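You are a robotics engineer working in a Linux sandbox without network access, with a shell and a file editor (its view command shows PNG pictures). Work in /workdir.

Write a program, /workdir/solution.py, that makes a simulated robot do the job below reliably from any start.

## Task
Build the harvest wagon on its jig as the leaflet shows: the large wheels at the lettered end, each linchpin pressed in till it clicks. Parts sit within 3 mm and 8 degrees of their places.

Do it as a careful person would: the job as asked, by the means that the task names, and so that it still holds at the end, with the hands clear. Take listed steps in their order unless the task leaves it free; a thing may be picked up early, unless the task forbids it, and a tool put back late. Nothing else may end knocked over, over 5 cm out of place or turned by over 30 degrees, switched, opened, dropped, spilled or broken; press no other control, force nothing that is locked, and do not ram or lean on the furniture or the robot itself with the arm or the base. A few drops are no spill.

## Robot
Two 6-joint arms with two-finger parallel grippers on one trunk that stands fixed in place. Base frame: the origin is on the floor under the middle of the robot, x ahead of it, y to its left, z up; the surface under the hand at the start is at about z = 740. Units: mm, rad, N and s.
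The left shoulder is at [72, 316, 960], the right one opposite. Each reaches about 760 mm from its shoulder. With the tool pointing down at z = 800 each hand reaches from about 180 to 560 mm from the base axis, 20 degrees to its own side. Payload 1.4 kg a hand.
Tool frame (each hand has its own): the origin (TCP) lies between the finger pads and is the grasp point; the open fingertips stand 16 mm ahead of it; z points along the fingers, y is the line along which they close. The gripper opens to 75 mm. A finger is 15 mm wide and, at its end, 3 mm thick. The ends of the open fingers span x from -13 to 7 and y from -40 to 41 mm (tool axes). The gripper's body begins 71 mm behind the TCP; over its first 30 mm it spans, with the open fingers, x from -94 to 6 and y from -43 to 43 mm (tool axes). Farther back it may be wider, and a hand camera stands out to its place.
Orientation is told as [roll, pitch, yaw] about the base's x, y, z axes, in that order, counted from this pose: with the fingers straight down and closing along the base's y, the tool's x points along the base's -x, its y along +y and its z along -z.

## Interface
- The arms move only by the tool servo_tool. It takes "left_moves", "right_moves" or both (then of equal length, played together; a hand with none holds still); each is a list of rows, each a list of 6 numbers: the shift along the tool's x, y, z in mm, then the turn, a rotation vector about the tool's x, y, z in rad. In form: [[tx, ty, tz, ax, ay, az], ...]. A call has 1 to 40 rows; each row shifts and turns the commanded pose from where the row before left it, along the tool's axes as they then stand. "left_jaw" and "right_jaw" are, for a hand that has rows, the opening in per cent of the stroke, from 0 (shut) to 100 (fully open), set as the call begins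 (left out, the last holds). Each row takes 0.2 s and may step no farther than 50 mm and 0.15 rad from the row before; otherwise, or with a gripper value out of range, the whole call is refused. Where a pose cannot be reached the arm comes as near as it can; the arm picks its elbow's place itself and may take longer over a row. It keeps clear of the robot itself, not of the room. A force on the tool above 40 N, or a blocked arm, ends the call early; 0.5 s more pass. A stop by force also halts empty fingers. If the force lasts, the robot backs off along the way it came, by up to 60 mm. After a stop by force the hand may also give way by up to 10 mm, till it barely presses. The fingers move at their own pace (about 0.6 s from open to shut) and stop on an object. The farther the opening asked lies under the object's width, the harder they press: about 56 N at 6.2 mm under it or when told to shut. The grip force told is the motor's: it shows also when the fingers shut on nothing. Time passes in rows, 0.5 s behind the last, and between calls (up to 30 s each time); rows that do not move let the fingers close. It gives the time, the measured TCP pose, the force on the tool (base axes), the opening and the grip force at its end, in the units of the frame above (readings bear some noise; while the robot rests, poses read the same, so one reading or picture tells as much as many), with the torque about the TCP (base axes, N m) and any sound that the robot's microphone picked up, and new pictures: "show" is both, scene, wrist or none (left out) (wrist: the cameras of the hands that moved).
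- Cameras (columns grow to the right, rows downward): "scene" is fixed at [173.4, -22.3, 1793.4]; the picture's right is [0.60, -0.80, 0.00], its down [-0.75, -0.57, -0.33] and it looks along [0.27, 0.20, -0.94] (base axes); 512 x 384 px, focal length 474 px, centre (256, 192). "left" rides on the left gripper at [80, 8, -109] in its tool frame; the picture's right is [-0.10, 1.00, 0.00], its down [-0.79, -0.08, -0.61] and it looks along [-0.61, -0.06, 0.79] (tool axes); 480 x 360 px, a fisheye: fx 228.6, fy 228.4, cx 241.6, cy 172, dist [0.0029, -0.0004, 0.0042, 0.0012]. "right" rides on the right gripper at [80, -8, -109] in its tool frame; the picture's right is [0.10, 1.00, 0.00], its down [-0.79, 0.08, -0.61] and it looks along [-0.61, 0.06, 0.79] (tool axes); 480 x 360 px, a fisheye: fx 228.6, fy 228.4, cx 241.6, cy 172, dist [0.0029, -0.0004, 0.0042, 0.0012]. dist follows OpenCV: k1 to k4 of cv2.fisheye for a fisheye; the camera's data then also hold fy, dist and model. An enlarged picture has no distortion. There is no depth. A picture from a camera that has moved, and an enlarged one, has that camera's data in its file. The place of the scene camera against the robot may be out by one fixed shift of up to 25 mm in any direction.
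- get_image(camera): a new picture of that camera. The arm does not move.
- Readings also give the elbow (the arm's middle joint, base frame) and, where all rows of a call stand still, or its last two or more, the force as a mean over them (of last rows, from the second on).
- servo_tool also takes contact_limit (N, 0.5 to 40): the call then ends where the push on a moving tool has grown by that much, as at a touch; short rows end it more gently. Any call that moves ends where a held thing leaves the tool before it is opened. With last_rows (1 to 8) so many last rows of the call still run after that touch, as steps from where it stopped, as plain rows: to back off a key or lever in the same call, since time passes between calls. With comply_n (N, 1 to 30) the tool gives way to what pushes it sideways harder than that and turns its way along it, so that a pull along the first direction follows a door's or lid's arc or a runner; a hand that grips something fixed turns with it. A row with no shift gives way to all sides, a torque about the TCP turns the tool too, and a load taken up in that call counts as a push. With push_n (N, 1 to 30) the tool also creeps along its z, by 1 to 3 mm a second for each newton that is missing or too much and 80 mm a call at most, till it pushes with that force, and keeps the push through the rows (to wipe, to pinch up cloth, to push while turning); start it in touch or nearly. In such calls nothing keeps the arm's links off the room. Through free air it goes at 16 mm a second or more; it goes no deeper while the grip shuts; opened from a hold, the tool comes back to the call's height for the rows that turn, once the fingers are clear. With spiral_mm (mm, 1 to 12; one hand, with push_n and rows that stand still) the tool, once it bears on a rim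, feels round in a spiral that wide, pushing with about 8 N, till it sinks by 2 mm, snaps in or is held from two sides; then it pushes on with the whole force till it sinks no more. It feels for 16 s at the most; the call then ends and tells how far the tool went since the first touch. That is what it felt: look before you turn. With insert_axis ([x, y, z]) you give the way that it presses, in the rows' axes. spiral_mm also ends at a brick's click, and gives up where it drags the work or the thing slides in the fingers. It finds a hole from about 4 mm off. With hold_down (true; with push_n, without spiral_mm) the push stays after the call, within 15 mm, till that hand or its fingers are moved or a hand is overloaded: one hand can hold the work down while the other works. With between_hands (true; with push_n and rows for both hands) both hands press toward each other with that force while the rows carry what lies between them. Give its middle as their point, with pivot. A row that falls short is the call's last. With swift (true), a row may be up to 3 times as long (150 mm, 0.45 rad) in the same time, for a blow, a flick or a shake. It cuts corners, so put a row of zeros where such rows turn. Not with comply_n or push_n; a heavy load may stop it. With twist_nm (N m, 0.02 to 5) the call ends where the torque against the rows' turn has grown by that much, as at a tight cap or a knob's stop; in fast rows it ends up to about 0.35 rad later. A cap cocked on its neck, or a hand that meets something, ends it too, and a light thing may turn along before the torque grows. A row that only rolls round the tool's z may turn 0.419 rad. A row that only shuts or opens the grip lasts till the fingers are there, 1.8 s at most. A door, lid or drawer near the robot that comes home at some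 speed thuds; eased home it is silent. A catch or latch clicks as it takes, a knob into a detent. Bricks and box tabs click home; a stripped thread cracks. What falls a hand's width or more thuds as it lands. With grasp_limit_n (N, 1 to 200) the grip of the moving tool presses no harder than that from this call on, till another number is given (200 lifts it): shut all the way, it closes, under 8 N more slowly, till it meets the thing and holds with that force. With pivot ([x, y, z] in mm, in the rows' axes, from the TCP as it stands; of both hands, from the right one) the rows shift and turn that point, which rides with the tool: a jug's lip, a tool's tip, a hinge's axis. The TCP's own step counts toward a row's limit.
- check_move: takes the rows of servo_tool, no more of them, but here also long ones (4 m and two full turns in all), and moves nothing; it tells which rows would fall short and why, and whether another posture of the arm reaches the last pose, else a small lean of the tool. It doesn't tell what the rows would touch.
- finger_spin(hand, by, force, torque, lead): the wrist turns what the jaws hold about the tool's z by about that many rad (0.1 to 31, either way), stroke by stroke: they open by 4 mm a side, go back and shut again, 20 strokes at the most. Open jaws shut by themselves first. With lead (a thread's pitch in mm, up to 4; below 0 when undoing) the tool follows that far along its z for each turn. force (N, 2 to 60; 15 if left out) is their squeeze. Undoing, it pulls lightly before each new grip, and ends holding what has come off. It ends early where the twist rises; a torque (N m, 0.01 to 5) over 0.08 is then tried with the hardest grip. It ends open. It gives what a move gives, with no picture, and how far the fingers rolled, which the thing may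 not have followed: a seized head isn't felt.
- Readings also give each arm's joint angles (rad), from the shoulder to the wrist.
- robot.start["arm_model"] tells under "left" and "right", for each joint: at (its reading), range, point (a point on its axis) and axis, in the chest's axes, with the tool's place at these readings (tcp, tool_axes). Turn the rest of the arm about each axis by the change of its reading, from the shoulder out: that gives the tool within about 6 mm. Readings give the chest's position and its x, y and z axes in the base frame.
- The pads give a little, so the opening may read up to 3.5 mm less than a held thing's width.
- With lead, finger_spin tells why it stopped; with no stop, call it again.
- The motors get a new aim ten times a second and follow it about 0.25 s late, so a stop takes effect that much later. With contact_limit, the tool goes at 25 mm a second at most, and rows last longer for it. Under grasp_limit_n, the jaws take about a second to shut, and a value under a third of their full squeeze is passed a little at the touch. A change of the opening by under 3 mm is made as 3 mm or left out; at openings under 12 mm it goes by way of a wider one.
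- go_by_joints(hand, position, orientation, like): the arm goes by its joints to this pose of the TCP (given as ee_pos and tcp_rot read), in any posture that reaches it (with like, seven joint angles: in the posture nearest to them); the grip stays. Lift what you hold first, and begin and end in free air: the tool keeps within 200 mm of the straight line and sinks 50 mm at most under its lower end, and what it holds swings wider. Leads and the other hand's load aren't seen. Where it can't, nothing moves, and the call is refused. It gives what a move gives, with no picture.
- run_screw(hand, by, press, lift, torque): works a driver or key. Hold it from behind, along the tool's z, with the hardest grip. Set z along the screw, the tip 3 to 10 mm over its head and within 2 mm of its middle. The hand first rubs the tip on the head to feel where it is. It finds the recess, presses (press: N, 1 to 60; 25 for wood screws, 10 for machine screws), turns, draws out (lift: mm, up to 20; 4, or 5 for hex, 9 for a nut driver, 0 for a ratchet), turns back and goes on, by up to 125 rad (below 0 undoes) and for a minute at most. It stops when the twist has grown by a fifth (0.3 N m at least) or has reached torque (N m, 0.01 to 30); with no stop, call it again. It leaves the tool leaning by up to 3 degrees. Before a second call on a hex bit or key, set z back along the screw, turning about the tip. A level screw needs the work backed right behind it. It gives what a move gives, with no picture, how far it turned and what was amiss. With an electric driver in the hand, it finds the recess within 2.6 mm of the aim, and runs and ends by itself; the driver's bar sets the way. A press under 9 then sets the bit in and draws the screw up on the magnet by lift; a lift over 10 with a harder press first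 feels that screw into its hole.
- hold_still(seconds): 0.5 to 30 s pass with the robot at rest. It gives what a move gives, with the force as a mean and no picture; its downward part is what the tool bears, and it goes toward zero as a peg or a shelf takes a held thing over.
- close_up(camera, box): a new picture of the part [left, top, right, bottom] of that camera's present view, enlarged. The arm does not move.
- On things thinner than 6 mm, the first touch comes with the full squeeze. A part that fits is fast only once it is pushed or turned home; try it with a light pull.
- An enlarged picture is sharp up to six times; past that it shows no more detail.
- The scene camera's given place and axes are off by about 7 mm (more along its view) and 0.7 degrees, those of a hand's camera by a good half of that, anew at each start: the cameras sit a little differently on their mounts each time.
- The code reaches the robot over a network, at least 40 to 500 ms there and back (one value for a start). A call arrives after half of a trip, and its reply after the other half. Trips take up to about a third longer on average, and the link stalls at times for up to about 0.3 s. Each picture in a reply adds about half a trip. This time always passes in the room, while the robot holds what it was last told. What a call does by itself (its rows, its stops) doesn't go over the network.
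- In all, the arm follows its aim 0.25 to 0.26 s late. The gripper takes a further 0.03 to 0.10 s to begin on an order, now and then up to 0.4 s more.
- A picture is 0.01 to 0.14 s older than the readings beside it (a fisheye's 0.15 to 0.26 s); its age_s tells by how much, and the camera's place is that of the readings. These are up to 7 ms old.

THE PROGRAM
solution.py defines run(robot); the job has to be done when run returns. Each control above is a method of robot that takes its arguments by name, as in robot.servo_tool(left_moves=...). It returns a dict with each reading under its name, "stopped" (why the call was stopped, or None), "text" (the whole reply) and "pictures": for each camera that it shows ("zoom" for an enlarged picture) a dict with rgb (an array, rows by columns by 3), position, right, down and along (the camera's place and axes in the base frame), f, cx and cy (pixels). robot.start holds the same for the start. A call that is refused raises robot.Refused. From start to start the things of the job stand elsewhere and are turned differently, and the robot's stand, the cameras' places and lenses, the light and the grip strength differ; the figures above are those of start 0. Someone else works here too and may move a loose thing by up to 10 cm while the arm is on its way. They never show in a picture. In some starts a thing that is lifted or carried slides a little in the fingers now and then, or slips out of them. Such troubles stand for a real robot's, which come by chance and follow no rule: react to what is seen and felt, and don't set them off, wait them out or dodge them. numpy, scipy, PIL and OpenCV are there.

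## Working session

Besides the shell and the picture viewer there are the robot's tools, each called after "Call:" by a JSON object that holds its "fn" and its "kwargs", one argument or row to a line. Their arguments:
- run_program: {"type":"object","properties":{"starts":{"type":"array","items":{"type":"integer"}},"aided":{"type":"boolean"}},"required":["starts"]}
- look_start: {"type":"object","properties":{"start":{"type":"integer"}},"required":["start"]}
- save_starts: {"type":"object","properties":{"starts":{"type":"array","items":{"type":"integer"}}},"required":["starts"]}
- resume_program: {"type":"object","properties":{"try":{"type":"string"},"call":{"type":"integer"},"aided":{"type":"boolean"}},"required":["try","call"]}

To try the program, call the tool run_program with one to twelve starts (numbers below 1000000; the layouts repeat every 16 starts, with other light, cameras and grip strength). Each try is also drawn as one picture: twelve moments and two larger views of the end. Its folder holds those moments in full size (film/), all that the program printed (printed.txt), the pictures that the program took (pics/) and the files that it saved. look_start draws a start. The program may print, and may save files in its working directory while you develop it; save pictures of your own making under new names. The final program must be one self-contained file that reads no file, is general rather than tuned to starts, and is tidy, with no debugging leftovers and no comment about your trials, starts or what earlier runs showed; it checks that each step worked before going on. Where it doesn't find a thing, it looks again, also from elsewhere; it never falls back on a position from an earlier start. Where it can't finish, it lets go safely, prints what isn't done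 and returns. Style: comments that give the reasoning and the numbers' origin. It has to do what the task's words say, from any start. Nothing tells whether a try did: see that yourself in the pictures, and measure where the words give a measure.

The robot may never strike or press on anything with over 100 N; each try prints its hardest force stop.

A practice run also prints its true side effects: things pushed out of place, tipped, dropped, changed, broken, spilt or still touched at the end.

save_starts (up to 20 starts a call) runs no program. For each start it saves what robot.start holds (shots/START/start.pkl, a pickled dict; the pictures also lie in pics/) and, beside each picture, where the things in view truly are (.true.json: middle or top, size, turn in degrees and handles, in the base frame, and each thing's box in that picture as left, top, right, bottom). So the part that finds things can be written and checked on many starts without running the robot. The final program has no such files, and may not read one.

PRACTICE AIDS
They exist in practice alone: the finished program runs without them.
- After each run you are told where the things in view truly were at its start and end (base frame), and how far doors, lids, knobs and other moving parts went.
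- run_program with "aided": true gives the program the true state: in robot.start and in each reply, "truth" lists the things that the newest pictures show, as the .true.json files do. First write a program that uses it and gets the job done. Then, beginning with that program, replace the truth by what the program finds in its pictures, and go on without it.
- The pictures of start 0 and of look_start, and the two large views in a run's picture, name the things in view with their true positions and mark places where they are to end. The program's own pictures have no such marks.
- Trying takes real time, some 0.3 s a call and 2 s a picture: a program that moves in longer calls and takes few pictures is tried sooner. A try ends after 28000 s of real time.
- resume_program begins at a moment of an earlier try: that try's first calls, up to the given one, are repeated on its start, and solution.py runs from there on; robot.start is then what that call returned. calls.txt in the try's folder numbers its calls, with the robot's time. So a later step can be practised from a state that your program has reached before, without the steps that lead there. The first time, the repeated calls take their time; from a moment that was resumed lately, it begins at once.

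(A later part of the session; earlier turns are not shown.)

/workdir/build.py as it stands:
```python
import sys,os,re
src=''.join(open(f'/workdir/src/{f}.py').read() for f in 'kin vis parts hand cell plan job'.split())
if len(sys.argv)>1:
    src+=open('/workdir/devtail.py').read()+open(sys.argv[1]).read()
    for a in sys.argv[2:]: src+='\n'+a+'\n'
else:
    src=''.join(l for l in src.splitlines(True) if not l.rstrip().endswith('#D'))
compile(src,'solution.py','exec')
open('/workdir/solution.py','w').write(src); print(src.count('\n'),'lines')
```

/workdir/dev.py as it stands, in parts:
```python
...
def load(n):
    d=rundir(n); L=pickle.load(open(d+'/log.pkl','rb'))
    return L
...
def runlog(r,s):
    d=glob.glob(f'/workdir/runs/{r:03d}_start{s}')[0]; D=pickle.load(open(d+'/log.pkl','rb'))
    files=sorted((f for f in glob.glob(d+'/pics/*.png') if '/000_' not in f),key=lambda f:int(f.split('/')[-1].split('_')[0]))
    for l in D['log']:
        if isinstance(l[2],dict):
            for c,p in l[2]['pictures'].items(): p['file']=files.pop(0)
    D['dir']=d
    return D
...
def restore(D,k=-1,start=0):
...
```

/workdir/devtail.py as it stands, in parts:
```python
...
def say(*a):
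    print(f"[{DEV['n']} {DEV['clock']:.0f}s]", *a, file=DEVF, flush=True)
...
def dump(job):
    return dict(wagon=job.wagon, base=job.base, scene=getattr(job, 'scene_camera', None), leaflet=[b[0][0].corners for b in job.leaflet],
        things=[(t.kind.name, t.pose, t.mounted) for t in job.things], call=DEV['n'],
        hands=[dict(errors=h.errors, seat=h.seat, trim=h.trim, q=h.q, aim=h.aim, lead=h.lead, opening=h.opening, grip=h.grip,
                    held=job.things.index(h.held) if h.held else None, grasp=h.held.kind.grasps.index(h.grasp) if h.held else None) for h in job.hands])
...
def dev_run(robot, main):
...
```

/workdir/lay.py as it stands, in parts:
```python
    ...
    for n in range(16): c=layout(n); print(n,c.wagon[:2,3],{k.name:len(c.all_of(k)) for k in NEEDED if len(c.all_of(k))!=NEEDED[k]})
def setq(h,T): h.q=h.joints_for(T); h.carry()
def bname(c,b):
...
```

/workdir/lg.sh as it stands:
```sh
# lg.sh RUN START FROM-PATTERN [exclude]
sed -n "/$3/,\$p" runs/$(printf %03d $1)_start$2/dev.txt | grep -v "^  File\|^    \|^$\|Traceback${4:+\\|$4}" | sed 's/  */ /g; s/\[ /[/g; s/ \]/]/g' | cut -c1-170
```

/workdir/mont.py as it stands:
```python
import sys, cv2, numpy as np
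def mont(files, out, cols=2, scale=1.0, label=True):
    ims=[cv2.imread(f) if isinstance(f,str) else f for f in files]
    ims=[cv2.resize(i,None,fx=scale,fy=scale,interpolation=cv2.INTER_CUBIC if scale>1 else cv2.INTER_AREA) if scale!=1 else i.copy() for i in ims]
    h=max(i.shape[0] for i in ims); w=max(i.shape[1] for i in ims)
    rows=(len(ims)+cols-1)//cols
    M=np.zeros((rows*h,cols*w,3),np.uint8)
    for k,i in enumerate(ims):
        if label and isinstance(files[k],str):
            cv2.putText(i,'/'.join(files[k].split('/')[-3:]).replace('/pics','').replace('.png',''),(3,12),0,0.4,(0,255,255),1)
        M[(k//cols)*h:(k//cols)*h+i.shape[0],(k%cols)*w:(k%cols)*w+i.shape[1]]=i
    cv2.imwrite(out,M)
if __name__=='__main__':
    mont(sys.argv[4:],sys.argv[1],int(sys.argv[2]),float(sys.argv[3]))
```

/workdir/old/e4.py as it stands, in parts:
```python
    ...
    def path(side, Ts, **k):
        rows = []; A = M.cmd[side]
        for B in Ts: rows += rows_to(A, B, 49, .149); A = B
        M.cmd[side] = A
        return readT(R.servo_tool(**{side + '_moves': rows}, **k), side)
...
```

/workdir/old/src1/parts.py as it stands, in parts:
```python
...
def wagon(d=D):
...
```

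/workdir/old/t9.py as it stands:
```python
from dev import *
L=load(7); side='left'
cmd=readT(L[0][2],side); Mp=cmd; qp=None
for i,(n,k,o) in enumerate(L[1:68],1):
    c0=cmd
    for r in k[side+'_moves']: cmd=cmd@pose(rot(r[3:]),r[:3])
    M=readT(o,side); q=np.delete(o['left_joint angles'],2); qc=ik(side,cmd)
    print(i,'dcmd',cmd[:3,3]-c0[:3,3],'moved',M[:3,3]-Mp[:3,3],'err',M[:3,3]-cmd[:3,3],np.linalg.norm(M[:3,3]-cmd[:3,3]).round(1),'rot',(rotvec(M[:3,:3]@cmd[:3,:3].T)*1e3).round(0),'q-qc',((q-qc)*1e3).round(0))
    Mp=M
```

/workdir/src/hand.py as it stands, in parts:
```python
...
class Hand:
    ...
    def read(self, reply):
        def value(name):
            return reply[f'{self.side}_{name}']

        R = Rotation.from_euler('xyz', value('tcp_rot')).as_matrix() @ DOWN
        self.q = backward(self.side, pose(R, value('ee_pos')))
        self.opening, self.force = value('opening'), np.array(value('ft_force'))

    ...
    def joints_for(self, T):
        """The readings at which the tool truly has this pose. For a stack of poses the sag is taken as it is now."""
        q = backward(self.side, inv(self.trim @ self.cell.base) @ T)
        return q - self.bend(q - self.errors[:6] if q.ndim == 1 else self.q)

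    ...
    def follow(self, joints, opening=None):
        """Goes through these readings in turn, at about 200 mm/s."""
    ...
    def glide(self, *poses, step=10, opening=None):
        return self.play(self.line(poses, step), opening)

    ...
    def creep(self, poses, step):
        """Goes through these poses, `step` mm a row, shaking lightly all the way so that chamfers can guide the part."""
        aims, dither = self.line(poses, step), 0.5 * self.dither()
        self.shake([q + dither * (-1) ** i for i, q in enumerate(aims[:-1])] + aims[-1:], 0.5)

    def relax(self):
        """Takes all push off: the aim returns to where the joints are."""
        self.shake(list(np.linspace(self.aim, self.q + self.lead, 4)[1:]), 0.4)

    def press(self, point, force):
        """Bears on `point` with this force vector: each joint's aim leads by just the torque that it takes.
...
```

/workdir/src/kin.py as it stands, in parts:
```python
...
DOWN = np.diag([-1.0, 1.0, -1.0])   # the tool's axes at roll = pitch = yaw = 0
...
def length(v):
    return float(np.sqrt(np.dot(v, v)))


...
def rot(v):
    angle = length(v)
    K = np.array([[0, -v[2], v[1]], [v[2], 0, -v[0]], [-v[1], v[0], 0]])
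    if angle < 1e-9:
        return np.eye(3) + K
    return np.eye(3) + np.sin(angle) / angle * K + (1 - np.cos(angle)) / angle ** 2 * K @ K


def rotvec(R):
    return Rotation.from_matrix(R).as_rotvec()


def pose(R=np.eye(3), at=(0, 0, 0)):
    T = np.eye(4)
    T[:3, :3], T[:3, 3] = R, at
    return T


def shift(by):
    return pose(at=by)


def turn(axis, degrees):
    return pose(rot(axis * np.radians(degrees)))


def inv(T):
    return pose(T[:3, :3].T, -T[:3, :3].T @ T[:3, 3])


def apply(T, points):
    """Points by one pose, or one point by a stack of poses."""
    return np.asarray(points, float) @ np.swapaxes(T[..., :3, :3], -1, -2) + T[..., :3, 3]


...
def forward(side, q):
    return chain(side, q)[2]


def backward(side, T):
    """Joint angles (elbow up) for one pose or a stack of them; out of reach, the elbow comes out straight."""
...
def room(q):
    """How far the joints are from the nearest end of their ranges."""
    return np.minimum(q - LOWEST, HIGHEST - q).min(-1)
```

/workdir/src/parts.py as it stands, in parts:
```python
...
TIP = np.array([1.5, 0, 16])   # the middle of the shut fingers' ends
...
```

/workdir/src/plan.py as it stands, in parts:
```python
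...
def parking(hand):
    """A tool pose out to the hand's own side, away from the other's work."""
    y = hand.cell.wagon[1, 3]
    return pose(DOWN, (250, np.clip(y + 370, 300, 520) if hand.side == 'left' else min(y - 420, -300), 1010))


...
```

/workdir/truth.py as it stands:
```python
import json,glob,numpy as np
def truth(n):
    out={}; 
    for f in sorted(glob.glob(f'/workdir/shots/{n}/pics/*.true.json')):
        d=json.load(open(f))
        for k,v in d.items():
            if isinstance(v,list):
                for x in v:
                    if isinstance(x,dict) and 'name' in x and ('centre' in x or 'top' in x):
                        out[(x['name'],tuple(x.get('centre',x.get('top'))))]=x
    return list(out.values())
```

```bash
cd /workdir; cat > t13.py <<'E'
from dev import *
def P(r,s): return pose(Rotation.from_euler('xyz',r[s+'_tcp_rot']).as_matrix()@DOWN,r[s+'_ee_pos'])
for run,st,lo,hi in [eval(a) for a in sys.argv[1:]]:
    D=runlog(run,st); S=pickle.load(open(f'/workdir/shots/{st%16}/start.pkl','rb'))
    cmd={s:None for s in ('left','right')}; print('start',st)
    first=[l[2] for l in D['log'] if isinstance(l[2],dict) and 'left_ee_pos' in l[2]][0]
    for i,(n,k,r) in enumerate(D['log']):
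        if n!='servo_tool': continue
        for s in cmd:
            if s+'_moves' in k:
                if cmd[s] is None: cmd[s]=P(S,s)
                for row in k[s+'_moves']: cmd[s]=cmd[s]@pose(rot(np.array(row[3:])),row[:3])
                if lo<=i+1<=hi:
                    M=P(r,s); print(i+1,s,len(k[s+'_moves']),'lag',(cmd[s][:3,3]-M[:3,3]).round(0),round(length(cmd[s][:3,3]-M[:3,3])),'ang',round(length(rotvec((cmd[s]@inv(M))[:3,:3])),2),'dq',backward(s,cmd[s])-backward(s,M),'F',r[s+'_ft_force'],'STOP' if r['stopped'] else '')
                if r['stopped']: cmd[s]=P(r,s)
E
python3 t13.py 24,16,145,149 24,21,153,155 24,27,183,185 24,25,141,150; grep -h "stop" runs/*/printed.txt | sort | uniq -c | head
```

```text
start 16
145 right 1 lag [-31. -33. -58.] 74 ang 0.21 dq [ 0.01  0.07  0.03  0.11  0.05 -0.02] F [-7.5, -6.8, 9.4] 
146 left 2 lag [-15.   1. -16.] 22 ang 0.09 dq [0.01 0.02 0.01 0.04 0.04 0.01] F [1.4, -0.4, 1.8] 
147 right 1 lag [-41. -46. -76.] 98 ang 0.29 dq [ 0.01  0.1   0.03  0.15  0.07 -0.03] F [6.2, 5.4, 12.5] 
148 left 2 lag [-24.   4. -26.] 35 ang 0.14 dq [0.   0.03 0.02 0.06 0.08 0.02] F [-0.1, -0.3, 2.9] 
149 right 1 lag [-55. -69. -99.] 133 ang 0.4 dq [ 0.01  0.11  0.07  0.2   0.12 -0.04] F [3.6, 2.5, -0.2] STOP
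start 21
153 right 1 lag [-120. -113.   43.] 170 ang 0.25 dq [-0.04 -0.6   0.8   0.06  0.07 -0.06] F [-4.9, -2.3, 10.2] 
154 left 2 lag [-37. -18. -20.] 46 ang 0.1 dq [ 0.06 -0.02  0.1  -0.03  0.05  0.07] F [-4.0, -0.9, 6.5] 
155 right 2 lag [-134. -132.    9.] 188 ang 0.37 dq [-0.04 -0.58  0.83  0.12  0.13 -0.09] F [3.0, 2.0, -1.4] STOP
start 27
183 right 2 lag [  67.   63. -188.] 209 ang 0.22 dq [ 0.04  0.63 -0.74  0.32  0.1   0.  ] F [-2.5, -1.1, 9.7] 
184 left 2 lag [  2. -12. -17.] 21 ang 0.05 dq [ 0.04  0.06 -0.04  0.01  0.03  0.04] F [1.4, -0.8, 6.1] 
185 right 1 lag [  54.   43. -223.] 233 ang 0.35 dq [ 0.04  0.66 -0.73  0.4   0.15 -0.02] F [-0.3, 1.1, -1.0] STOP
start 25
141 right 1 lag [-13. -27. -51.] 60 ang 0.15 dq [-0.    0.06  0.05  0.02  0.1  -0.03] F [6.5, 2.8, 10.4] 
142 left 2 lag [-104.  275.  -26.] 295 ang 0.13 dq [-0.99  0.17 -0.41  1.53 -0.16 -1.5 ] F [1.0, 0.7, 6.4] 
143 right 1 lag [-19. -35. -65.] 76 ang 0.2 dq [-0.    0.08  0.05  0.03  0.13 -0.03] F [0.9, 1.3, 13.4] 
144 left 1 lag [-116.  279.  -38.] 305 ang 0.19 dq [-1.01  0.18 -0.39  1.48 -0.1  -1.45] F [3.1, -0.2, 7.8] 
145 right 1 lag [-24. -44. -78.] 92 ang 0.24 dq [-0.    0.1   0.06  0.03  0.16 -0.04] F [5.5, 3.9, 14.9] 
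146 left 2 lag [-129.  287.  -50.] 318 ang 0.26 dq [-1.04  0.2  -0.37  1.43 -0.05 -1.42] F [0.7, -0.5, 11.7] 
147 right 1 lag [-29. -52. -90.] 108 ang 0.29 dq [-0.01  0.12  0.07  0.04  0.19 -0.05] F [3.6, 1.4, 17.0] 
148 left 2 lag [-143.  292.  -60.] 331 ang 0.33 dq [-1.06  0.21 -0.36  1.39  0.02 -1.39] F [0.6, -0.4, 13.0] 
149 right 1 lag [ -35.  -61. -101.] 123 ang 0.33 dq [-0.01  0.13  0.09  0.04  0.22 -0.05] F [-5.5, -1.8, 21.2] 
150 left 2 lag [-155.  298.  -68.] 342 ang 0.38 dq [-1.08  0.22 -0.34  1.35  0.09 -1.36] F [2.0, -0.5, 17.5] 
      1     if o['stopped'] or 'out of reach' in o['text']: raise RuntimeError(o['text'])
      1 110 left [402.65  46.5  832.6 ] err [-4.75  6.9  -3.  ] [ 0.29  0.31 -0.18] stopped in row 1 (left hand): the force on the tool changed by as much as was asked; the commanded pose now lies on the row's line, as far along as the tool got 98.1 [1.2, 0.0, -0.4] 30.0
      1 2 left [ 150.  550. 1000.] err [  27.8 -162.1    8. ] [ -1.47   2.   -23.22] stopped in row 14 (left hand): the arm was blocked (forearm on something outside); the commanded pose is now the measured one 5.4 [0.5, -1.2, 2.7] 75.2
      2 CRASH <run_path>.Trouble: the right arm stopped: stopped in row 1 (right hand): the arm was blocked (hand on something outside); the commanded pose is now the measured one
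      1 CRASH <run_path>.Trouble: the right arm stopped: stopped in row 2 (right hand): the arm was blocked (hand on something outside); the commanded pose is now the measured one
      1 {'stopped': None, 'text': 'clock: 0.0\nleft_ee_pos: [191.8, 525.4, 1006.8]\nleft_tcp_rot: [0.011, 0.007, 0.002]\nleft_ft_force: [1.3, -0.2, -0.2]\nleft_wrist_torque: [-0.02, 0.01, -0.02]\nleft_opening: 75.0\nleft_finger_force: 0.1\nleft_joint angles: [-0.902, 0.052, 0.0, 1.667, 1.419, 1.583, -0.901]\nleft_elbow: [81.0, 326.9, 1224.0]\nright_ee_pos: [395.1, -297.9, 884.2]\nright_tcp_rot: [0.007, 0.011, 0.007]\nright_ft_force: [0.7, 0.6, 0.9]\nright_wrist_torque: [-0.03, -0.03, -0.01]\nright_opening: 75.0\nright_finger_force: 0.1\nright_joint angles: [0.003, 0.471, 0.0, 1.627, 1.056, 1.564, -0.003]\nright_elbow: [199.9, -299.8, 1195.1]\nchest position: [0.1, 0.0, 960.2]\nchest axes: [[1.0, 0.0, 0.0], [0.0, 1.0, 0.0], [0.0, 0.0, 1.0]]', 'clock': 0.0, 'left_ee_pos': [191.8, 525.4, 1006.8], 'left_tcp_rot': [0.011, 0.007, 0.002], 'left_ft_force': [1.3, -0.2, -0.2], 'left_wrist_torque': [-0.02, 0.01, -0.02], 'left_opening': 75.0, 'left_finger_force': 0.1, 'left_joint angles': [-0.902, 0.052, 0.0, 1.667, 1.419, 1.583, -0.901], 'left_elbow': [81.0, 326.9, 1224.0], 'right_ee_pos': [395.1, -297.9, 884.2], 'right_tcp_rot': [0.007, 0.011, 0.007], 'right_ft_force': [0.7, 0.6, 0.9], 'right_wrist_torque': [-0.03, -0.03, -0.01], 'right_opening': 75.0, 'right_finger_force': 0.1, 'right_joint angles': [0.003, 0.471, 0.0, 1.627, 1.056, 1.564, -0.003], 'right_elbow': [199.9, -299.8, 1195.1], 'chest position': [0.1, 0.0, 960.2], 'chest axes': [[1.0, 0.0, 0.0], [0.0, 1.0, 0.0], [0.0, 0.0, 1.0]], 'truth': [{'name': 'large wheel', 'centre': [469.0, 406.0, 775.0], 'size': [55.0, 55.0, 24.0], 'yaw': 160.0, 'tilt':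 90, 'foot_top_z': [747.0, 802.0]}, {'name': 'small wheel', 'centre': [572.0, 368.0, 769.0], 'size': [43.0, 43.0, 24.0], 'yaw': -20.0, 'tilt': 90, 'foot_top_z': [747.0, 790.0]}, {'name': 'stake side', 'centre': [544.0, 442.0, 769.0], 'size': [9.0, 156.0, 53.0], 'yaw': -110.0, 'tilt': 0, 'foot_top_z': [743.0, 796.0]}, {'name': 'large wheel', 'centre': [410.0, 33.0, 775.0], 'size': [55.0, 55.0, 24.0], 'yaw': 178.0, 'tilt': 90, 'foot_top_z': [747.0, 802.0]}, {'name': 'small wheel', 'centre': [520.0, 30.0, 769.0], 'size': [43.0, 43.0, 24.0], 'yaw': -2.0, 'tilt': 90, 'foot_top_z': [747.0, 790.0]}, {'name': 'stake side', 'centre': [466.0, -28.0, 769.0], 'size': [9.0, 156.0, 53.0], 'yaw': -92.0, 'tilt': 0, 'foot_top_z': [743.0, 796.0]}, {'name': 'wagon pumpkin', 'centre': [507.0, -170.0, 766.0], 'size': [52.0, 52.0, 52.0], 'yaw': -131.0, 'tilt': 0, 'foot_top_z': [740.0, 792.0]}, {'name': 'linchpin', 'centre': [299.0, 202.0, 757.0], 'size': [11.0, 11.0, 28.0], 'yaw': -98.0, 'tilt': 0, 'foot_top_z': [743.0, 771.0]}, {'name': 'linchpin', 'centre': [436.0, 300.0, 745.0], 'size': [11.0, 11.0, 28.0], 'yaw': -118.0, 'tilt': 90, 'foot_top_z': [740.0, 751.0]}, {'name': 'linchpin', 'centre': [351.0, 225.0, 745.0], 'size': [11.0, 11.0, 28.0], 'yaw': -82.0, 'tilt': 90, 'foot_top_z': [740.0, 751.0]}, {'name': 'linchpin', 'centre': [321.0, 61.0, 745.0], 'size': [11.0, 11.0, 28.0], 'yaw': 103.0, 'tilt': 90, 'foot_top_z': [740.0, 751.0]}, {'name': 'brown kit box inner wall', 'centre': [430.0, -318.0, 741.0], 'handles': [[430.0, -303.0, 741.0]], 'moves': 'turns', 'axis': [1.0, 0.0, 0.0], 'pivot': [430.0, -342.0, 741.0], 'now': 0.0, 'shut_open': [90.0, 0.0]}, {'name': 'brown kit box wall top', 'centre': [430.0, -345.0, 741.0], 'moves': 'turns', 'axis': [1.0, 0.0, 0.0], 'pivot': [430.0, -349.0, 741.0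], 'now': -0.0, 'shut_open': [90.0, 0.0]}, {'name': 'brown kit box front wall', 'centre': [430.0, -373.0, 741.0], 'moves': 'turns', 'axis': [1.0, 0.0, 0.0], 'pivot': [430.0, -397.0, 741.0], 'now': -0.0, 'shut_open': [90.0, 0.0]}, {'name': 'brown kit box right front ear', 'centre': [319.0, -371.0, 741.0], 'handles': [[324.0, -348.0, 741.0]], 'moves': 'turns', 'axis': [1.0, 0.0, 0.0], 'pivot': [319.0, -400.0, 741.0], 'now': -0.0, 'shut_open': [90.0, 0.0]}, {'name': 'brown kit box left front ear', 'centre': [541.0, -371.0, 741.0], 'handles': [[531.0, -348.0, 741.0]], 'moves': 'turns', 'axis': [1.0, 0.0, 0.0], 'pivot': [541.0, -400.0, 741.0], 'now': -0.0, 'shut_open': [90.0, 0.0]}], 'pictures': ['scene', 'right', 'left'], 'arm_model': {'left': {'at': [-0.90164, 0.05236, 0.0, 1.66679, 1.41895, 1.58249, -0.90076], 'range': [[-2.58309, 3.01942], [-1.53589, 2.05949], [0.0, 0.0], [0.03491, 3.05433], [-1.53589, 1.53589], [0.03491, 3.10669], [-2.05949, 2.05949]], 'point': [[60.0, 300.0, -40.9], [72.4, 315.7, 0.0], [72.4, 315.7, 0.0], [81.0, 326.5, 263.6], [236.8, 523.5, 286.8], [261.5, 554.7, 212.9], [236.7, 524.1, 177.5]], 'axis': [[0.0, 0.0, -1.0], [-0.7843, 0.6203, 0.0], [0.0, 0.0, 0.0], [-0.7843, 0.6203, 0.0], [-0.7843, 0.6203, 0.0], [0.6203, 0.7843, 0.0035], [0.007, -0.01, 0.9999]], 'slides': [False, False, False, False, False, False, False], 'tcp': [191.8, 525.4, 46.8], 'tool_axes': [[-1.0, -0.0009, 0.007], [-0.0008, 1.0, 0.01], [-0.007, 0.01, -0.9999]]}, 'right': {'at': [0.00297, 0.47124, 0.0, 1.62647, 1.05523, 1.56329, -0.00349], 'range': [[-2.58309, 3.01942], [-1.53589, 2.05949], [0.0, 0.0], [0.03491, 3.05433], [-1.53589, 1.53589], [0.03491, 3.10669], [-2.05949, 2.05949]], 'point': [[60.0, -300.0, -40.9], [80.0, -299.9, 0.0], [80.0, -299.9, 0.0], [199.8, -299.6, 235.2], [441.8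, -298.8, 163.9], [480.4, -298.7, 89.4], [440.5, -298.6, 54.6]], 'axis': [[0.0, 0.0, 1.0], [-0.003, 1.0, 0.0], [0.0, 0.0, 0.0], [-0.003, 1.0, 0.0], [-0.003, 1.0, 0.0], [-0.9999, -0.003, 0.0113], [-0.0114, 0.0074, -0.9999]], 'slides': [False, False, False, False, False, False, False], 'tcp': [395.1, -297.9, -75.9], 'tool_axes': [[-0.9999, -0.0065, 0.0113], [-0.0064, 1.0, 0.0075], [-0.0114, 0.0074, -0.9999]]}}}
```

```bash
cd /workdir; ./lg.sh 24 20 'linchpin' 'settle\|fit \|grip' | sed -n '5,50p' | cut -c1-110;  ./lg.sh 24 26 '= rear left linchpin' 'settle\|fit \|grip' | head -32 | cut -c1-110; ./lg.sh 24 28 '= rear left linchpin' 'settle' | tail -14
```

```text
[66 100s] large wheel [520.93 441.9 767.36]
[66 100s] small wheel [601.77 539.36 759.87]
[66 100s] linchpin [399.48 416.01 738.52]
[66 100s] linchpin [327.24 291.79 750.78]
[66 100s] stake side [488.73 65.56 761.48]
[66 100s] missing [] /workdir/runs/024_start20
[66 100s] ===== rear left wheel
[66 100s] pick large wheel [507.83 425.6 775.78] left lean 7.0 [0. 0. 0.] 55.8
[74 122s] at [0.45 0.02 1.04 -0. 0. 0.]
[75 123s] opening 54.7 55.8
[77 125s] insert rear left wheel left lean 0.0 q [-0.19 0.62 1.84 0.71 1.57 1.36]
[84 140s] miss [-0. 0. -0.6] short 46.13 tilt [0.04 -0.05 -0.02]
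[85 148s] miss [-0.23 0. -0.31] short 30.99 tilt [0.05 0.04 0.16]
[87 148s] miss [-0.13 0. 0.06] short 31.84 tilt [0.06 0.17 0.03]
[89 156s] miss [-0.37 0. 1.79] short -2.95 tilt [-0.83 0.2 -0.06]
[90 157s] miss [-1.46 0. 2.03] short -4.3 tilt [-1.16 0.44 -0.3]
[93 160s] miss [-0.5 0. 0.96] short -0.9 tilt [-0.01 0.11 -0.17]
[96 163s] miss [-0.56 0. 0.52] short -0.58 tilt [0.19 0.09 0.08]
[96 163s] ===== rear left linchpin
[96 163s] pick linchpin [386.74 399.62 745.52] left lean 0.0 [0. 0. 7.5] 11
[103 182s] at [0.46 -0.52 -0.68 0. -0. 0.]
[104 184s] opening 9.5 11
[106 185s] hand over [372.33 6.99 886.76] leans [np.float64(47.0), np.float64(23.0)] [-0. -0. -9.] 3.2
[121 228s] at [-0.74 -1.17 1.7 0. -0. 0.]
[122 229s] opening 1.5 3.2
[126 238s] hand over [370. -7.07 887.07] leans [np.float64(45.0), np.float64(62.0)] [0. 0. 7.5] 11
[140 271s] at [0.85 -0.39 -0.1 -0. 0. -0.]
[141 272s] opening 9.1 11
[145 279s] insert rear left linchpin left lean 43.0 q [-0.54 0.85 1.74 0.84 0.85 1.18]
[146 288s] steady right [-15.5 -24. 68.] lean 54.0
[153 308s] bear 7 [-15.6 -24.09 67.29] force [-0.6 0.5 6.9]
[161 318s] miss [-1.21 -0.07 0.] short 19.69 tilt [1.56 0.99 0.03]
[162 327s] miss [0.06 -1.21 0.] short 11.28 tilt [-1.17 -0.08 0.3]
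[164 327s] miss [0.41 -0.9 0.] short 11.79 tilt [-2.5 -0.61 0.41]
[164 327s] NOT IN
[164 327s] miss [0.41 -0.9 0.] short 11.79 tilt [-2.5 -0.61 0.41]
[170 333s] miss [-0.33 -0.75 0.] short 19.48 tilt [0.22 0.05 -0.27]
[171 342s] miss [0.16 -0.82 0.] short 9.91 tilt [-0.14 -0.18 -0.05]
[173 342s] miss [0.02 -0.42 0.] short 10.77 tilt [0.67 0.07 -0.07]
[173 342s] NOT IN
[173 342s] miss [0.02 -0.42 0.] short 10.77 tilt [0.67 0.07 -0.07]
[180 352s] miss [-0.35 0.25 0.] short 18.62 tilt [0.5 0.3 -0.07]
[181 361s] miss [0.67 -1.56 0.] short 11.4 tilt [-0.69 -0.16 0.23]
[183 361s] miss [0.54 -1.1 0.] short 12.24 tilt [-1.04 -0.23 0.36]
[183 361s] NOT IN
[183 361s] miss [0.54 -1.1 0.] short 12.24 tilt [-1.04 -0.23 0.36]
[93 175s] ===== rear left linchpin
[93 175s] pick linchpin [377.7 250.7 745.39] left lean 15.0 [0. 0. 7.5] 11
[100 196s] at [0.48 -0.69 0.48 0. 0. 0.]
[101 197s] opening 9.3 11
[103 199s] hand over [370. 8.66 885.] leans [np.float64(60.0), np.float64(46.0)] [-0. -0. -9.] 3.2
[118 239s] at [0.12 0.08 -0.68 -0. 0. 0.]
[119 241s] opening 1.5 3.2
[123 248s] hand over [370. -9.66 882.59] leans [np.float64(75.0), np.float64(59.0)] [0. 0. 7.5] 11
[136 277s] at [0.46 0.97 0.39 0. 0. 0.]
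[137 279s] opening 9.3 11
[141 286s] insert rear left linchpin left lean 45.0 q [-0.13 0.89 1.67 0.86 0.84 1.26]
[142 296s] steady right [-15.5 -24. 68.] lean 34.0
[150 320s] bear 7 [-14.93 -22.66 68.49] force [-1.9 -1.5 6.4]
[158 329s] miss [-0.03 -0.41 0.] short 18.56 tilt [-1.5 0.4 -0.09]
[159 338s] miss [-0.22 -0.41 0.] short 9.73 tilt [-0.43 0.16 0.16]
[161 338s] miss [-0.2 -0.02 0.] short 10.46 tilt [0.54 0.15 0.22]
[161 338s] NOT IN
[161 338s] miss [-0.2 -0.02 0.] short 10.46 tilt [0.54 0.15 0.22]
[167 344s] miss [-0.32 -0.8 0.] short 18.49 tilt [-1.09 0.04 -0.19]
[168 353s] miss [-0.09 -0.14 0.] short 9.43 tilt [-0.59 0.17 0.21]
[170 353s] miss [-0.19 0.09 0.] short 10.14 tilt [-0.03 0.27 0.27]
[170 353s] NOT IN
[170 353s] miss [-0.19 0.09 0.] short 10.14 tilt [-0.03 0.27 0.27]
[176 359s] miss [0.75 -0.1 0.] short 19.22 tilt [-0.66 -0.4 0.15]
[177 368s] miss [0.33 -0.91 0.] short 9.62 tilt [-0.5 0.33 0.59]
[179 368s] miss [0.04 -0.05 0.] short 10.38 tilt [0.33 0.56 0.52]
[179 368s] NOT IN
[179 368s] miss [0.04 -0.05 0.] short 10.38 tilt [0.33 0.56 0.52]
[185 375s] miss [0.84 -0.02 0.] short 18.8 tilt [-0.27 -0.36 0.09]
[186 384s] miss [0.25 0.39 0.] short 9.51 tilt [-0.61 -0.03 0.18]
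[188 384s] miss [0.04 0. 0.] short 10.08 tilt [-0.37 0.17 0.24]
[188 384s] NOT IN
[88 170s] ===== rear left linchpin
[88 170s] pick linchpin [311.5 -14.34 745.49] right lean 7.0 [-0. -0. -9.] 3.2
[93 187s] fit PIN look_at pics [93] agree 0.79 n 57/76 move [-0.18 0.92 1.95] [0.3 0.1 0.66] sd [0.31 1. 1.84]
[95 192s] fit PIN look_at pics [95] agree 0.78 n 55/74 move [-0.21 -0.5 1.39] [0.25 0.13 -0.67] sd [0.38 1.02 1.56]
[97 198s] at [-0.19 0.05 -0.26 0. -0. 0.]
[98 200s] opening 1.8 3.2
[100 201s] fit PIN check_grip pics [100] agree 0.00 n 0/0 move [0. 0. 0.] [0. 0. 0.] sd [0.89 1.85 1.99]
[100 201s] hand over [370. -8.66 885.] leans [np.float64(60.0), np.float64(61.0)] [0. 0. 11.] 11
[103 210s] fit PIN check_grip pics [103] agree 0.00 n 0/0 move [0. 0. 0.] [0. 0. 0.] sd [0.52 1.99 1.98]
[107 221s] fit PIN line_up pics [107] agree 0.00 n 0/0 move [0. 0. 0.] [0. 0. 0.] sd [3. 3. 3.]
<run_path>.Trouble: the left hand does not see the linchpin
[107 221s] real 191 cpu 15 pictures 53
```

```bash
cd /workdir; python3 ov.py 24 28 3 0.8 100 103 107; cp v/a.png v/b.png; python3 ov.py 24 26 3 0.8 157 158 161; python3 mont.py v/c.png 1 1 v/b.png v/a.png
```

```text
3
3
```

View /workdir/v/c.png

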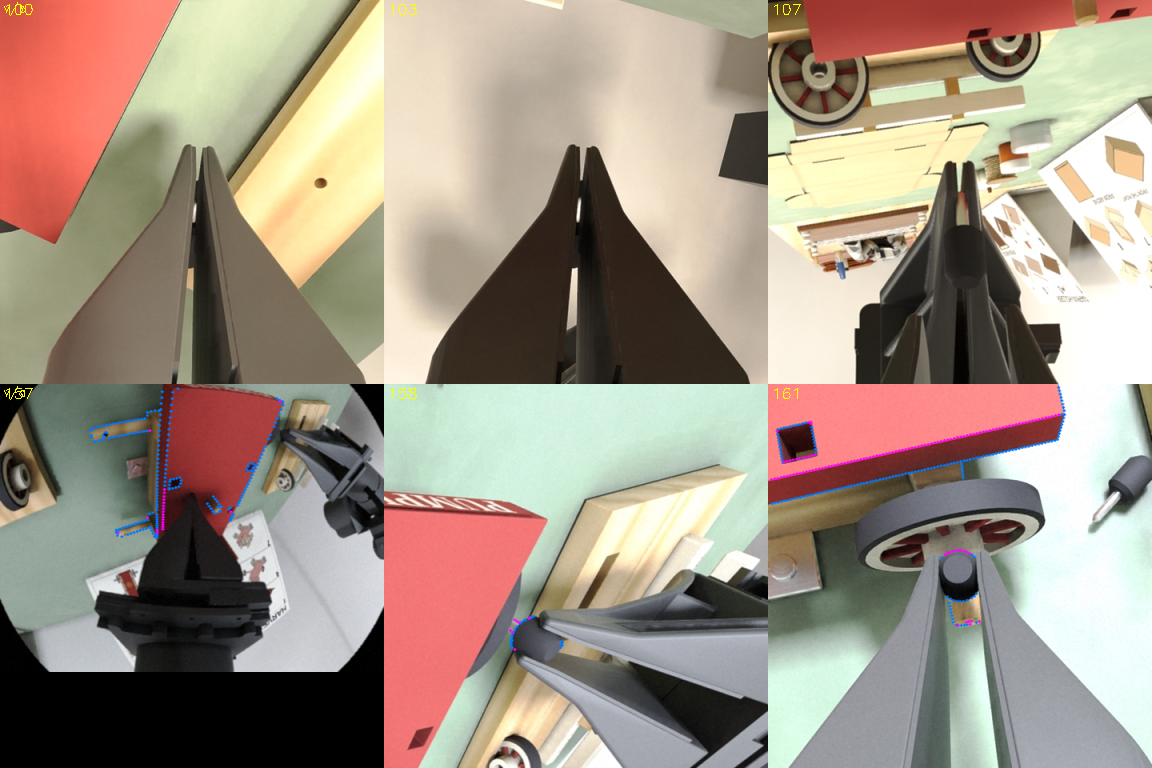

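```bash
cd /workdir; cat > e_blk.py <<'E'
def main(job):
    h=job.hands[1]; job.wagon=shift((480,171,740))
    for lean,az,yaw in ((0,0,0),(45,0,0),(45,90,0),(60,45,90),(30,90,90)):
        R=turn(Z,az)@turn(Y,-lean)@turn(Z,yaw-az)@pose(DOWN)
        T=shift((330,-140,740))@R@shift(-TIP)
        if room(h.joints_for(T))<.05: say('skip',lean,az,yaw); continue
        h.follow([h.joints_for(shift(110*Z)@T)],0); h.glide(shift(15*Z)@T); h.creep([shift(-12*Z)@T],2)
        try:
            for F in range(6,37,2):
                h.press(apply(h.tool,TIP),-F*Z); M=forward('right',h.q)
                last=(F,round(length(h.command[:3,3]-M[:3,3])),round(length(rotvec((h.command@inv(M))[:3,:3])),3),(h.aim-h.q).round(3),h.force[2]); cmd=h.command
                if F%8==0: say('  ',*last)
            say('held',lean,az,yaw,*last); h.relax()
        except Trouble as e: say('BLOCK',lean,az,yaw,'last ok',*last)
        h.glide(shift(110*Z)@T)
def run(robot): dev_run(robot,main)
E
python3 build.py e_blk.py
```

```text
1705 lines
```

Call:
{"fn": "run_program", "kwargs": {
  "starts": [0]
}}

```text
start 0: the program ran to its end; ended at 35 s after 23 calls; force stops 0; side effects: none; picture: runs/025_start0/film.png
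truly, at the start (base frame, mm): large wheel middle [469.0, 406.0, 775.0], turned 160.0 degrees; small wheel middle [572.0, 368.0, 769.0], turned -20.0 degrees; stake side middle [544.0, 442.0, 769.0], turned -110.0 degrees; large wheel middle [410.0, 33.0, 775.0], turned 178.0 degrees; small wheel middle [520.0, 30.0, 769.0], turned -2.0 degrees; stake side middle [466.0, -28.0, 769.0], turned -92.0 degrees; wagon pumpkin middle [507.0, -170.0, 766.0], turned -131.0 degrees; linchpin middle [299.0, 202.0, 757.0], turned -98.0 degrees; linchpin middle [436.0, 300.0, 745.0], turned -118.0 degrees; linchpin middle [351.0, 225.0, 745.0], turned -82.0 degrees; linchpin middle [321.0, 61.0, 745.0], turned 103.0 degrees; brown kit box inner wall middle [430.0, -318.0, 741.0], turned to 0.0 degrees (shut 90.0, open 0.0); brown kit box wall top middle [430.0, -345.0, 741.0], turned to -0.0 degrees (shut 90.0, open 0.0); brown kit box front wall middle [430.0, -373.0, 741.0], turned to -0.0 degrees (shut 90.0, open 0.0); brown kit box right front ear middle [319.0, -371.0, 741.0], turned to -0.0 degrees (shut 90.0, open 0.0); brown kit box left front ear middle [541.0, -371.0, 741.0], turned to -0.0 degrees (shut 90.0, open 0.0)
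truly, at the end (base frame, mm): large wheel middle [469.0, 406.0, 775.0], turned 160.0 degrees; small wheel middle [572.0, 368.0, 769.0], turned -20.0 degrees; stake side middle [544.0, 442.0, 769.0], turned -110.0 degrees; large wheel middle [410.0, 33.0, 775.0], turned 178.0 degrees; small wheel middle [520.0, 30.0, 769.0], turned -2.0 degrees; stake side middle [466.0, -28.0, 769.0], turned -92.0 degrees; wagon pumpkin middle [507.0, -170.0, 766.0], turned -131.0 degrees; linchpin middle [299.0, 202.0, 757.0], turned -98.0 degrees; linchpin middle [436.0, 300.0, 745.0], turned -118.0 degrees; linchpin middle [351.0, 225.0, 745.0], turned -82.0 degrees; linchpin middle [321.0, 61.0, 745.0], turned 103.0 degrees; wheel rack middle [467.0, 1.0, 748.0], turned -92.0 degrees; brown kit box inner wall middle [430.0, -318.0, 741.0], turned to 0.0 degrees (shut 90.0, open 0.0); brown kit box right front ear middle [319.0, -371.0, 741.0], turned to -0.0 degrees (shut 90.0, open 0.0); brown kit box wall top middle [430.0, -345.0, 741.0], turned to -0.0 degrees (shut 90.0, open 0.0); brown kit box front wall middle [430.0, -373.0, 741.0], turned to -0.0 degrees (shut 90.0, open 0.0)
truly, parts that move: brown kit box inner wall turns from 90 (shut) to 0 (open) degrees: 0 at the start, 0 to 0 on the way, 0 at the end; brown kit box wall top turns from 90 (shut) to 0 (open) degrees: -0 at the start, -0 to -0 on the way, -0 at the end; brown kit box front wall turns from 90 (shut) to 0 (open) degrees: -0 at the start, -0 to -0 on the way, -0 at the end; brown kit box right front ear turns from 90 (shut) to 0 (open) degrees: -0 at the start, -0 to -0 on the way, -0 at the end; brown kit box left front ear turns from 90 (shut) to 0 (open) degrees: -0 at the start, -0 to -0 on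 the way, -0 at the end
CRASH <run_path>.Trouble: the right arm stopped: out of reach
```

```bash
cd /workdir; ./lg.sh 25 0 '.' | cut -c1-150
```

```text
[5 12s] 8 13 0.017 [-0. 0.03 0.01 -0.04 0.01 -0.] 7.8
[9 16s] 16 26 0.036 [0. 0.06 0.03 -0.07 0.03 -0.] 16.7
[13 19s] 24 38 0.053 [0. 0.09 0.04 -0.11 0.05 0.] 23.8
[17 23s] 32 50 0.07 [-0. 0.12 0.05 -0.14 0.07 -0.] 31.2
[19 25s] held 0 0 0 36 54 0.078 [0. 0.12 0.06 -0.17 0.08 0.] 36.8
[23 35s] TEXT ["right hand out of reach, approached as far as the arm can: row 4 (row 4: the arm would meet the robot's body; short by 5.0 mm and 0.0 
<run_path>.Trouble: the right arm stopped: out of reach
[23 35s] real 15 cpu 1 pictures 0
```

```bash
cd /workdir; sed -i 's/((0,0,0),(45,0,0),(45,90,0),(60,45,90),(30,90,90))/((45,90,0),(45,45,45),(55,70,100),(35,70,0),(30,180,0))/; s/(330,-140,740)/(400,-150,740)/' e_blk.py; python3 build.py e_blk.py
```

```text
1705 lines
```

Call:
{"fn": "run_program", "kwargs": {
  "starts": [0]
}}

```text
start 0: the program ran to its end; ended at 109 s after 66 calls; force stops 0; side effects: none; picture: runs/026_start0/film.png
truly, at the start (base frame, mm): large wheel middle [469.0, 406.0, 775.0], turned 160.0 degrees; small wheel middle [572.0, 368.0, 769.0], turned -20.0 degrees; stake side middle [544.0, 442.0, 769.0], turned -110.0 degrees; large wheel middle [410.0, 33.0, 775.0], turned 178.0 degrees; small wheel middle [520.0, 30.0, 769.0], turned -2.0 degrees; stake side middle [466.0, -28.0, 769.0], turned -92.0 degrees; wagon pumpkin middle [507.0, -170.0, 766.0], turned -131.0 degrees; linchpin middle [299.0, 202.0, 757.0], turned -98.0 degrees; linchpin middle [436.0, 300.0, 745.0], turned -118.0 degrees; linchpin middle [351.0, 225.0, 745.0], turned -82.0 degrees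; linchpin middle [321.0, 61.0, 745.0], turned 103.0 degrees; brown kit box inner wall middle [430.0, -318.0, 741.0], turned to 0.0 degrees (shut 90.0, open 0.0); brown kit box wall top middle [430.0, -345.0, 741.0], turned to -0.0 degrees (shut 90.0, open 0.0); brown kit box front wall middle [430.0, -373.0, 741.0], turned to -0.0 degrees (shut 90.0, open 0.0); brown kit box right front ear middle [319.0, -371.0, 741.0], turned to -0.0 degrees (shut 90.0, open 0.0); brown kit box left front ear middle [541.0, -371.0, 741.0], turned to -0.0 degrees (shut 90.0, open 0.0)
truly, at the end (base frame, mm): large wheel middle [469.0, 406.0, 775.0], turned 160.0 degrees; small wheel middle [572.0, 368.0, 769.0], turned -20.0 degrees; stake side middle [544.0, 442.0, 769.0], turned -110.0 degrees; large wheel middle [410.0, 33.0, 775.0], turned 178.0 degrees; small wheel middle [520.0, 30.0, 769.0], turned -2.0 degrees; stake side middle [466.0, -28.0, 769.0], turned -92.0 degrees; wagon pumpkin middle [507.0, -170.0, 766.0], turned -131.0 degrees; linchpin middle [299.0, 202.0, 757.0], turned -98.0 degrees; linchpin middle [436.0, 300.0, 745.0], turned -118.0 degrees; linchpin middle [351.0, 225.0, 745.0], turned -82.0 degrees; linchpin middle [321.0, 61.0, 745.0], turned 103.0 degrees; brown kit box inner wall middle [431.0, -318.0, 742.0], turned to 0.0 degrees (shut 90.0, open 0.0); wheel rack middle [467.0, 1.0, 748.0], turned -92.0 degrees; brown kit box wall top middle [431.0, -345.0, 742.0], turned to -0.0 degrees (shut 90.0, open 0.0); brown kit box front wall middle [431.0, -373.0, 742.0], turned to -0.0 degrees (shut 90.0, open 0.0); brown kit box right front ear middle [320.0, -371.0, 742.0], turned to 0.0 degrees (shut 90.0, open 0.0)
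truly, parts that move: brown kit box inner wall turns from 90 (shut) to 0 (open) degrees: 0 at the start, 0 to 0 on the way, 0 at the end; brown kit box wall top turns from 90 (shut) to 0 (open) degrees: -0 at the start, -0 to -0 on the way, -0 at the end; brown kit box front wall turns from 90 (shut) to 0 (open) degrees: -0 at the start, -0 to -0 on the way, -0 at the end; brown kit box right front ear turns from 90 (shut) to 0 (open) degrees: -0 at the start, -0 to -0 on the way, 0 at the end; brown kit box left front ear turns from 90 (shut) to 0 (open) degrees: -0 at the start, -0 to -0 on the way, -0 at the end
```

```bash
cd /workdir; ./lg.sh 26 0 '.' | cut -c1-150
```

```text
[5 13s] 8 29 0.105 [0. 0.03 0.01 -0.03 0.1 -0.03] 8.7
[9 16s] 16 59 0.21 [-0. 0.07 0.03 -0.06 0.21 -0.05] 13.4
[13 20s] 24 86 0.318 [0. 0.1 0.04 -0.09 0.31 -0.07] 23.4
[17 24s] 32 112 0.423 [0. 0.13 0.05 -0.11 0.41 -0.1] 30.6
[19 26s] held 45 90 0 36 123 0.475 [0.01 0.15 0.05 -0.13 0.46 -0.12] 35.3
[26 45s] 8 48 0.161 [0. 0.03 0.02 0.1 0.03 -0.] 9.5
[30 49s] 16 92 0.317 [-0. 0.07 0.04 0.21 0.06 -0.01] 17.2
[34 53s] TEXT ['stops so far: 1', 'stopped in row 1 (right hand): the arm was blocked (hand on something outside); the commanded pose is now the measu
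[34 53s] BLOCK 45 45 45 last ok 22 125 0.432 [-0.01 0.09 0.06 0.28 0.08 -0.01] 21.3
[35 56s] TEXT ['stops so far: 1'] None
[36 59s] TEXT ['stops so far: 1'] None
[37 62s] TEXT ['stops so far: 1'] None
[38 66s] TEXT ['stops so far: 1'] None
[39 68s] TEXT ['stops so far: 1'] None
[40 69s] TEXT ['stops so far: 1'] None
[40 69s] 8 38 0.146 [-0.01 0.04 0.02 0.06 0.06 0.02] 4.9
[41 70s] TEXT ['stops so far: 1'] None
[42 71s] TEXT ['stops so far: 1'] None
[43 72s] TEXT ['stops so far: 1'] None
[44 74s] TEXT ['stops so far: 2', 'stopped in row 1 (right hand): the arm was blocked (hand on something outside); the commanded pose is now the measu
[44 74s] BLOCK 55 70 100 last ok 14 67 0.263 [-0. 0.05 0.03 0.13 0.12 0.03] 8.9
[45 77s] TEXT ['stops so far: 2'] None
[46 80s] TEXT ['stops so far: 2'] None
[47 83s] TEXT ['stops so far: 2'] None
[48 88s] TEXT ['stops so far: 2'] None
[49 89s] TEXT ['stops so far: 2'] None
[50 90s] TEXT ['stops so far: 2'] None
[50 90s] 8 26 0.09 [0. 0.03 0.02 -0. 0.08 -0.04] 11.7
[51 91s] TEXT ['stops so far: 2'] None
[52 92s] TEXT ['stops so far: 2'] None
[53 93s] TEXT ['stops so far: 2'] None
[54 94s] TEXT ['stops so far: 2'] None
[54 94s] 16 52 0.19 [0. 0.06 0.02 0.01 0.17 -0.06] 16.9
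[55 95s] TEXT ['stops so far: 2'] None
[56 96s] TEXT ['stops so far: 2'] None
[57 96s] TEXT ['stops so far: 2'] None
[58 97s] TEXT ['stops so far: 2'] None
[58 97s] 24 78 0.283 [-0. 0.09 0.04 0.01 0.25 -0.08] 26.5
[59 98s] TEXT ['stops so far: 2'] None
[60 99s] TEXT ['stops so far: 2'] None
[61 100s] TEXT ['stops so far: 2'] None
[62 101s] TEXT ['stops so far: 2'] None
[62 101s] 32 102 0.389 [0. 0.12 0.05 0.02 0.35 -0.08] 32.7
[63 102s] TEXT ['stops so far: 2'] None
[64 103s] TEXT ['stops so far: 2'] None
[64 103s] held 35 70 0 36 115 0.441 [0. 0.14 0.06 0.02 0.39 -0.09] 36.4
[65 106s] TEXT ['stops so far: 2'] None
[66 109s] TEXT ['stops so far: 2'] None
[66 109s] skip 30 180 0
[66 109s] real 50 cpu 1 pictures 0
```

```bash
cd /workdir
cp lay.py old/lay_truth.py; python3 - <<'E'
s=open('/workdir/lay.py').read()
s=s[s.index('def setq'):]
open('/workdir/lay.py','w').write('''from dev import *
if not os.path.exists('/workdir/v/preps.pkl'):
    pickle.dump({s%16:[d for t,d in runlog(23 if s in (17,18,19,23,29,30,31) else 24,s)['snaps'] if t=='prep'][0] for s in range(16,32)},open('/workdir/v/preps.pkl','wb'))
PREPS=pickle.load(open('/workdir/v/preps.pkl','rb'))
def layout(n):
    c=restore({'snaps':[('prep',PREPS[n%16])]},-1,n)
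    for h in c.hands: setq(h,parking(h)); h.opening=75
    return c
'''+s)
E
python3 t9.py
```

```text
0 ['-', '-', '26pin16', 'blk']
1 ['-', '-', '18pin35', '-']
2 ['-', '9pin14', '-', '-']
3 ['-', 'blk', '8pin20', '-']
4 ['19pin58', '-', '-', 'blk']
5 ['-', '-', '-', '-']
6 ['20pin47', '28lin90', '-', '-']
7 ['-', '7pin37', '-', 'blk']
8 ['-3pin3', '24pin49', '24pin73', '-']
9 ['-', '-', '-', '1pum9']
10 ['-', '-', '-', '11pin54']Traceback (most recent call last):
  File "/workdir/t9.py", line 11, in <module>
    poly((WAGON,c.wagon),(60,60,200)); poly((CABINET,np.eye(4)),(90,90,90)); poly(c.leaflet[0],(220,220,220))
                                                                                  ~~~~~~~~~^^^
IndexError: list index out of range
```

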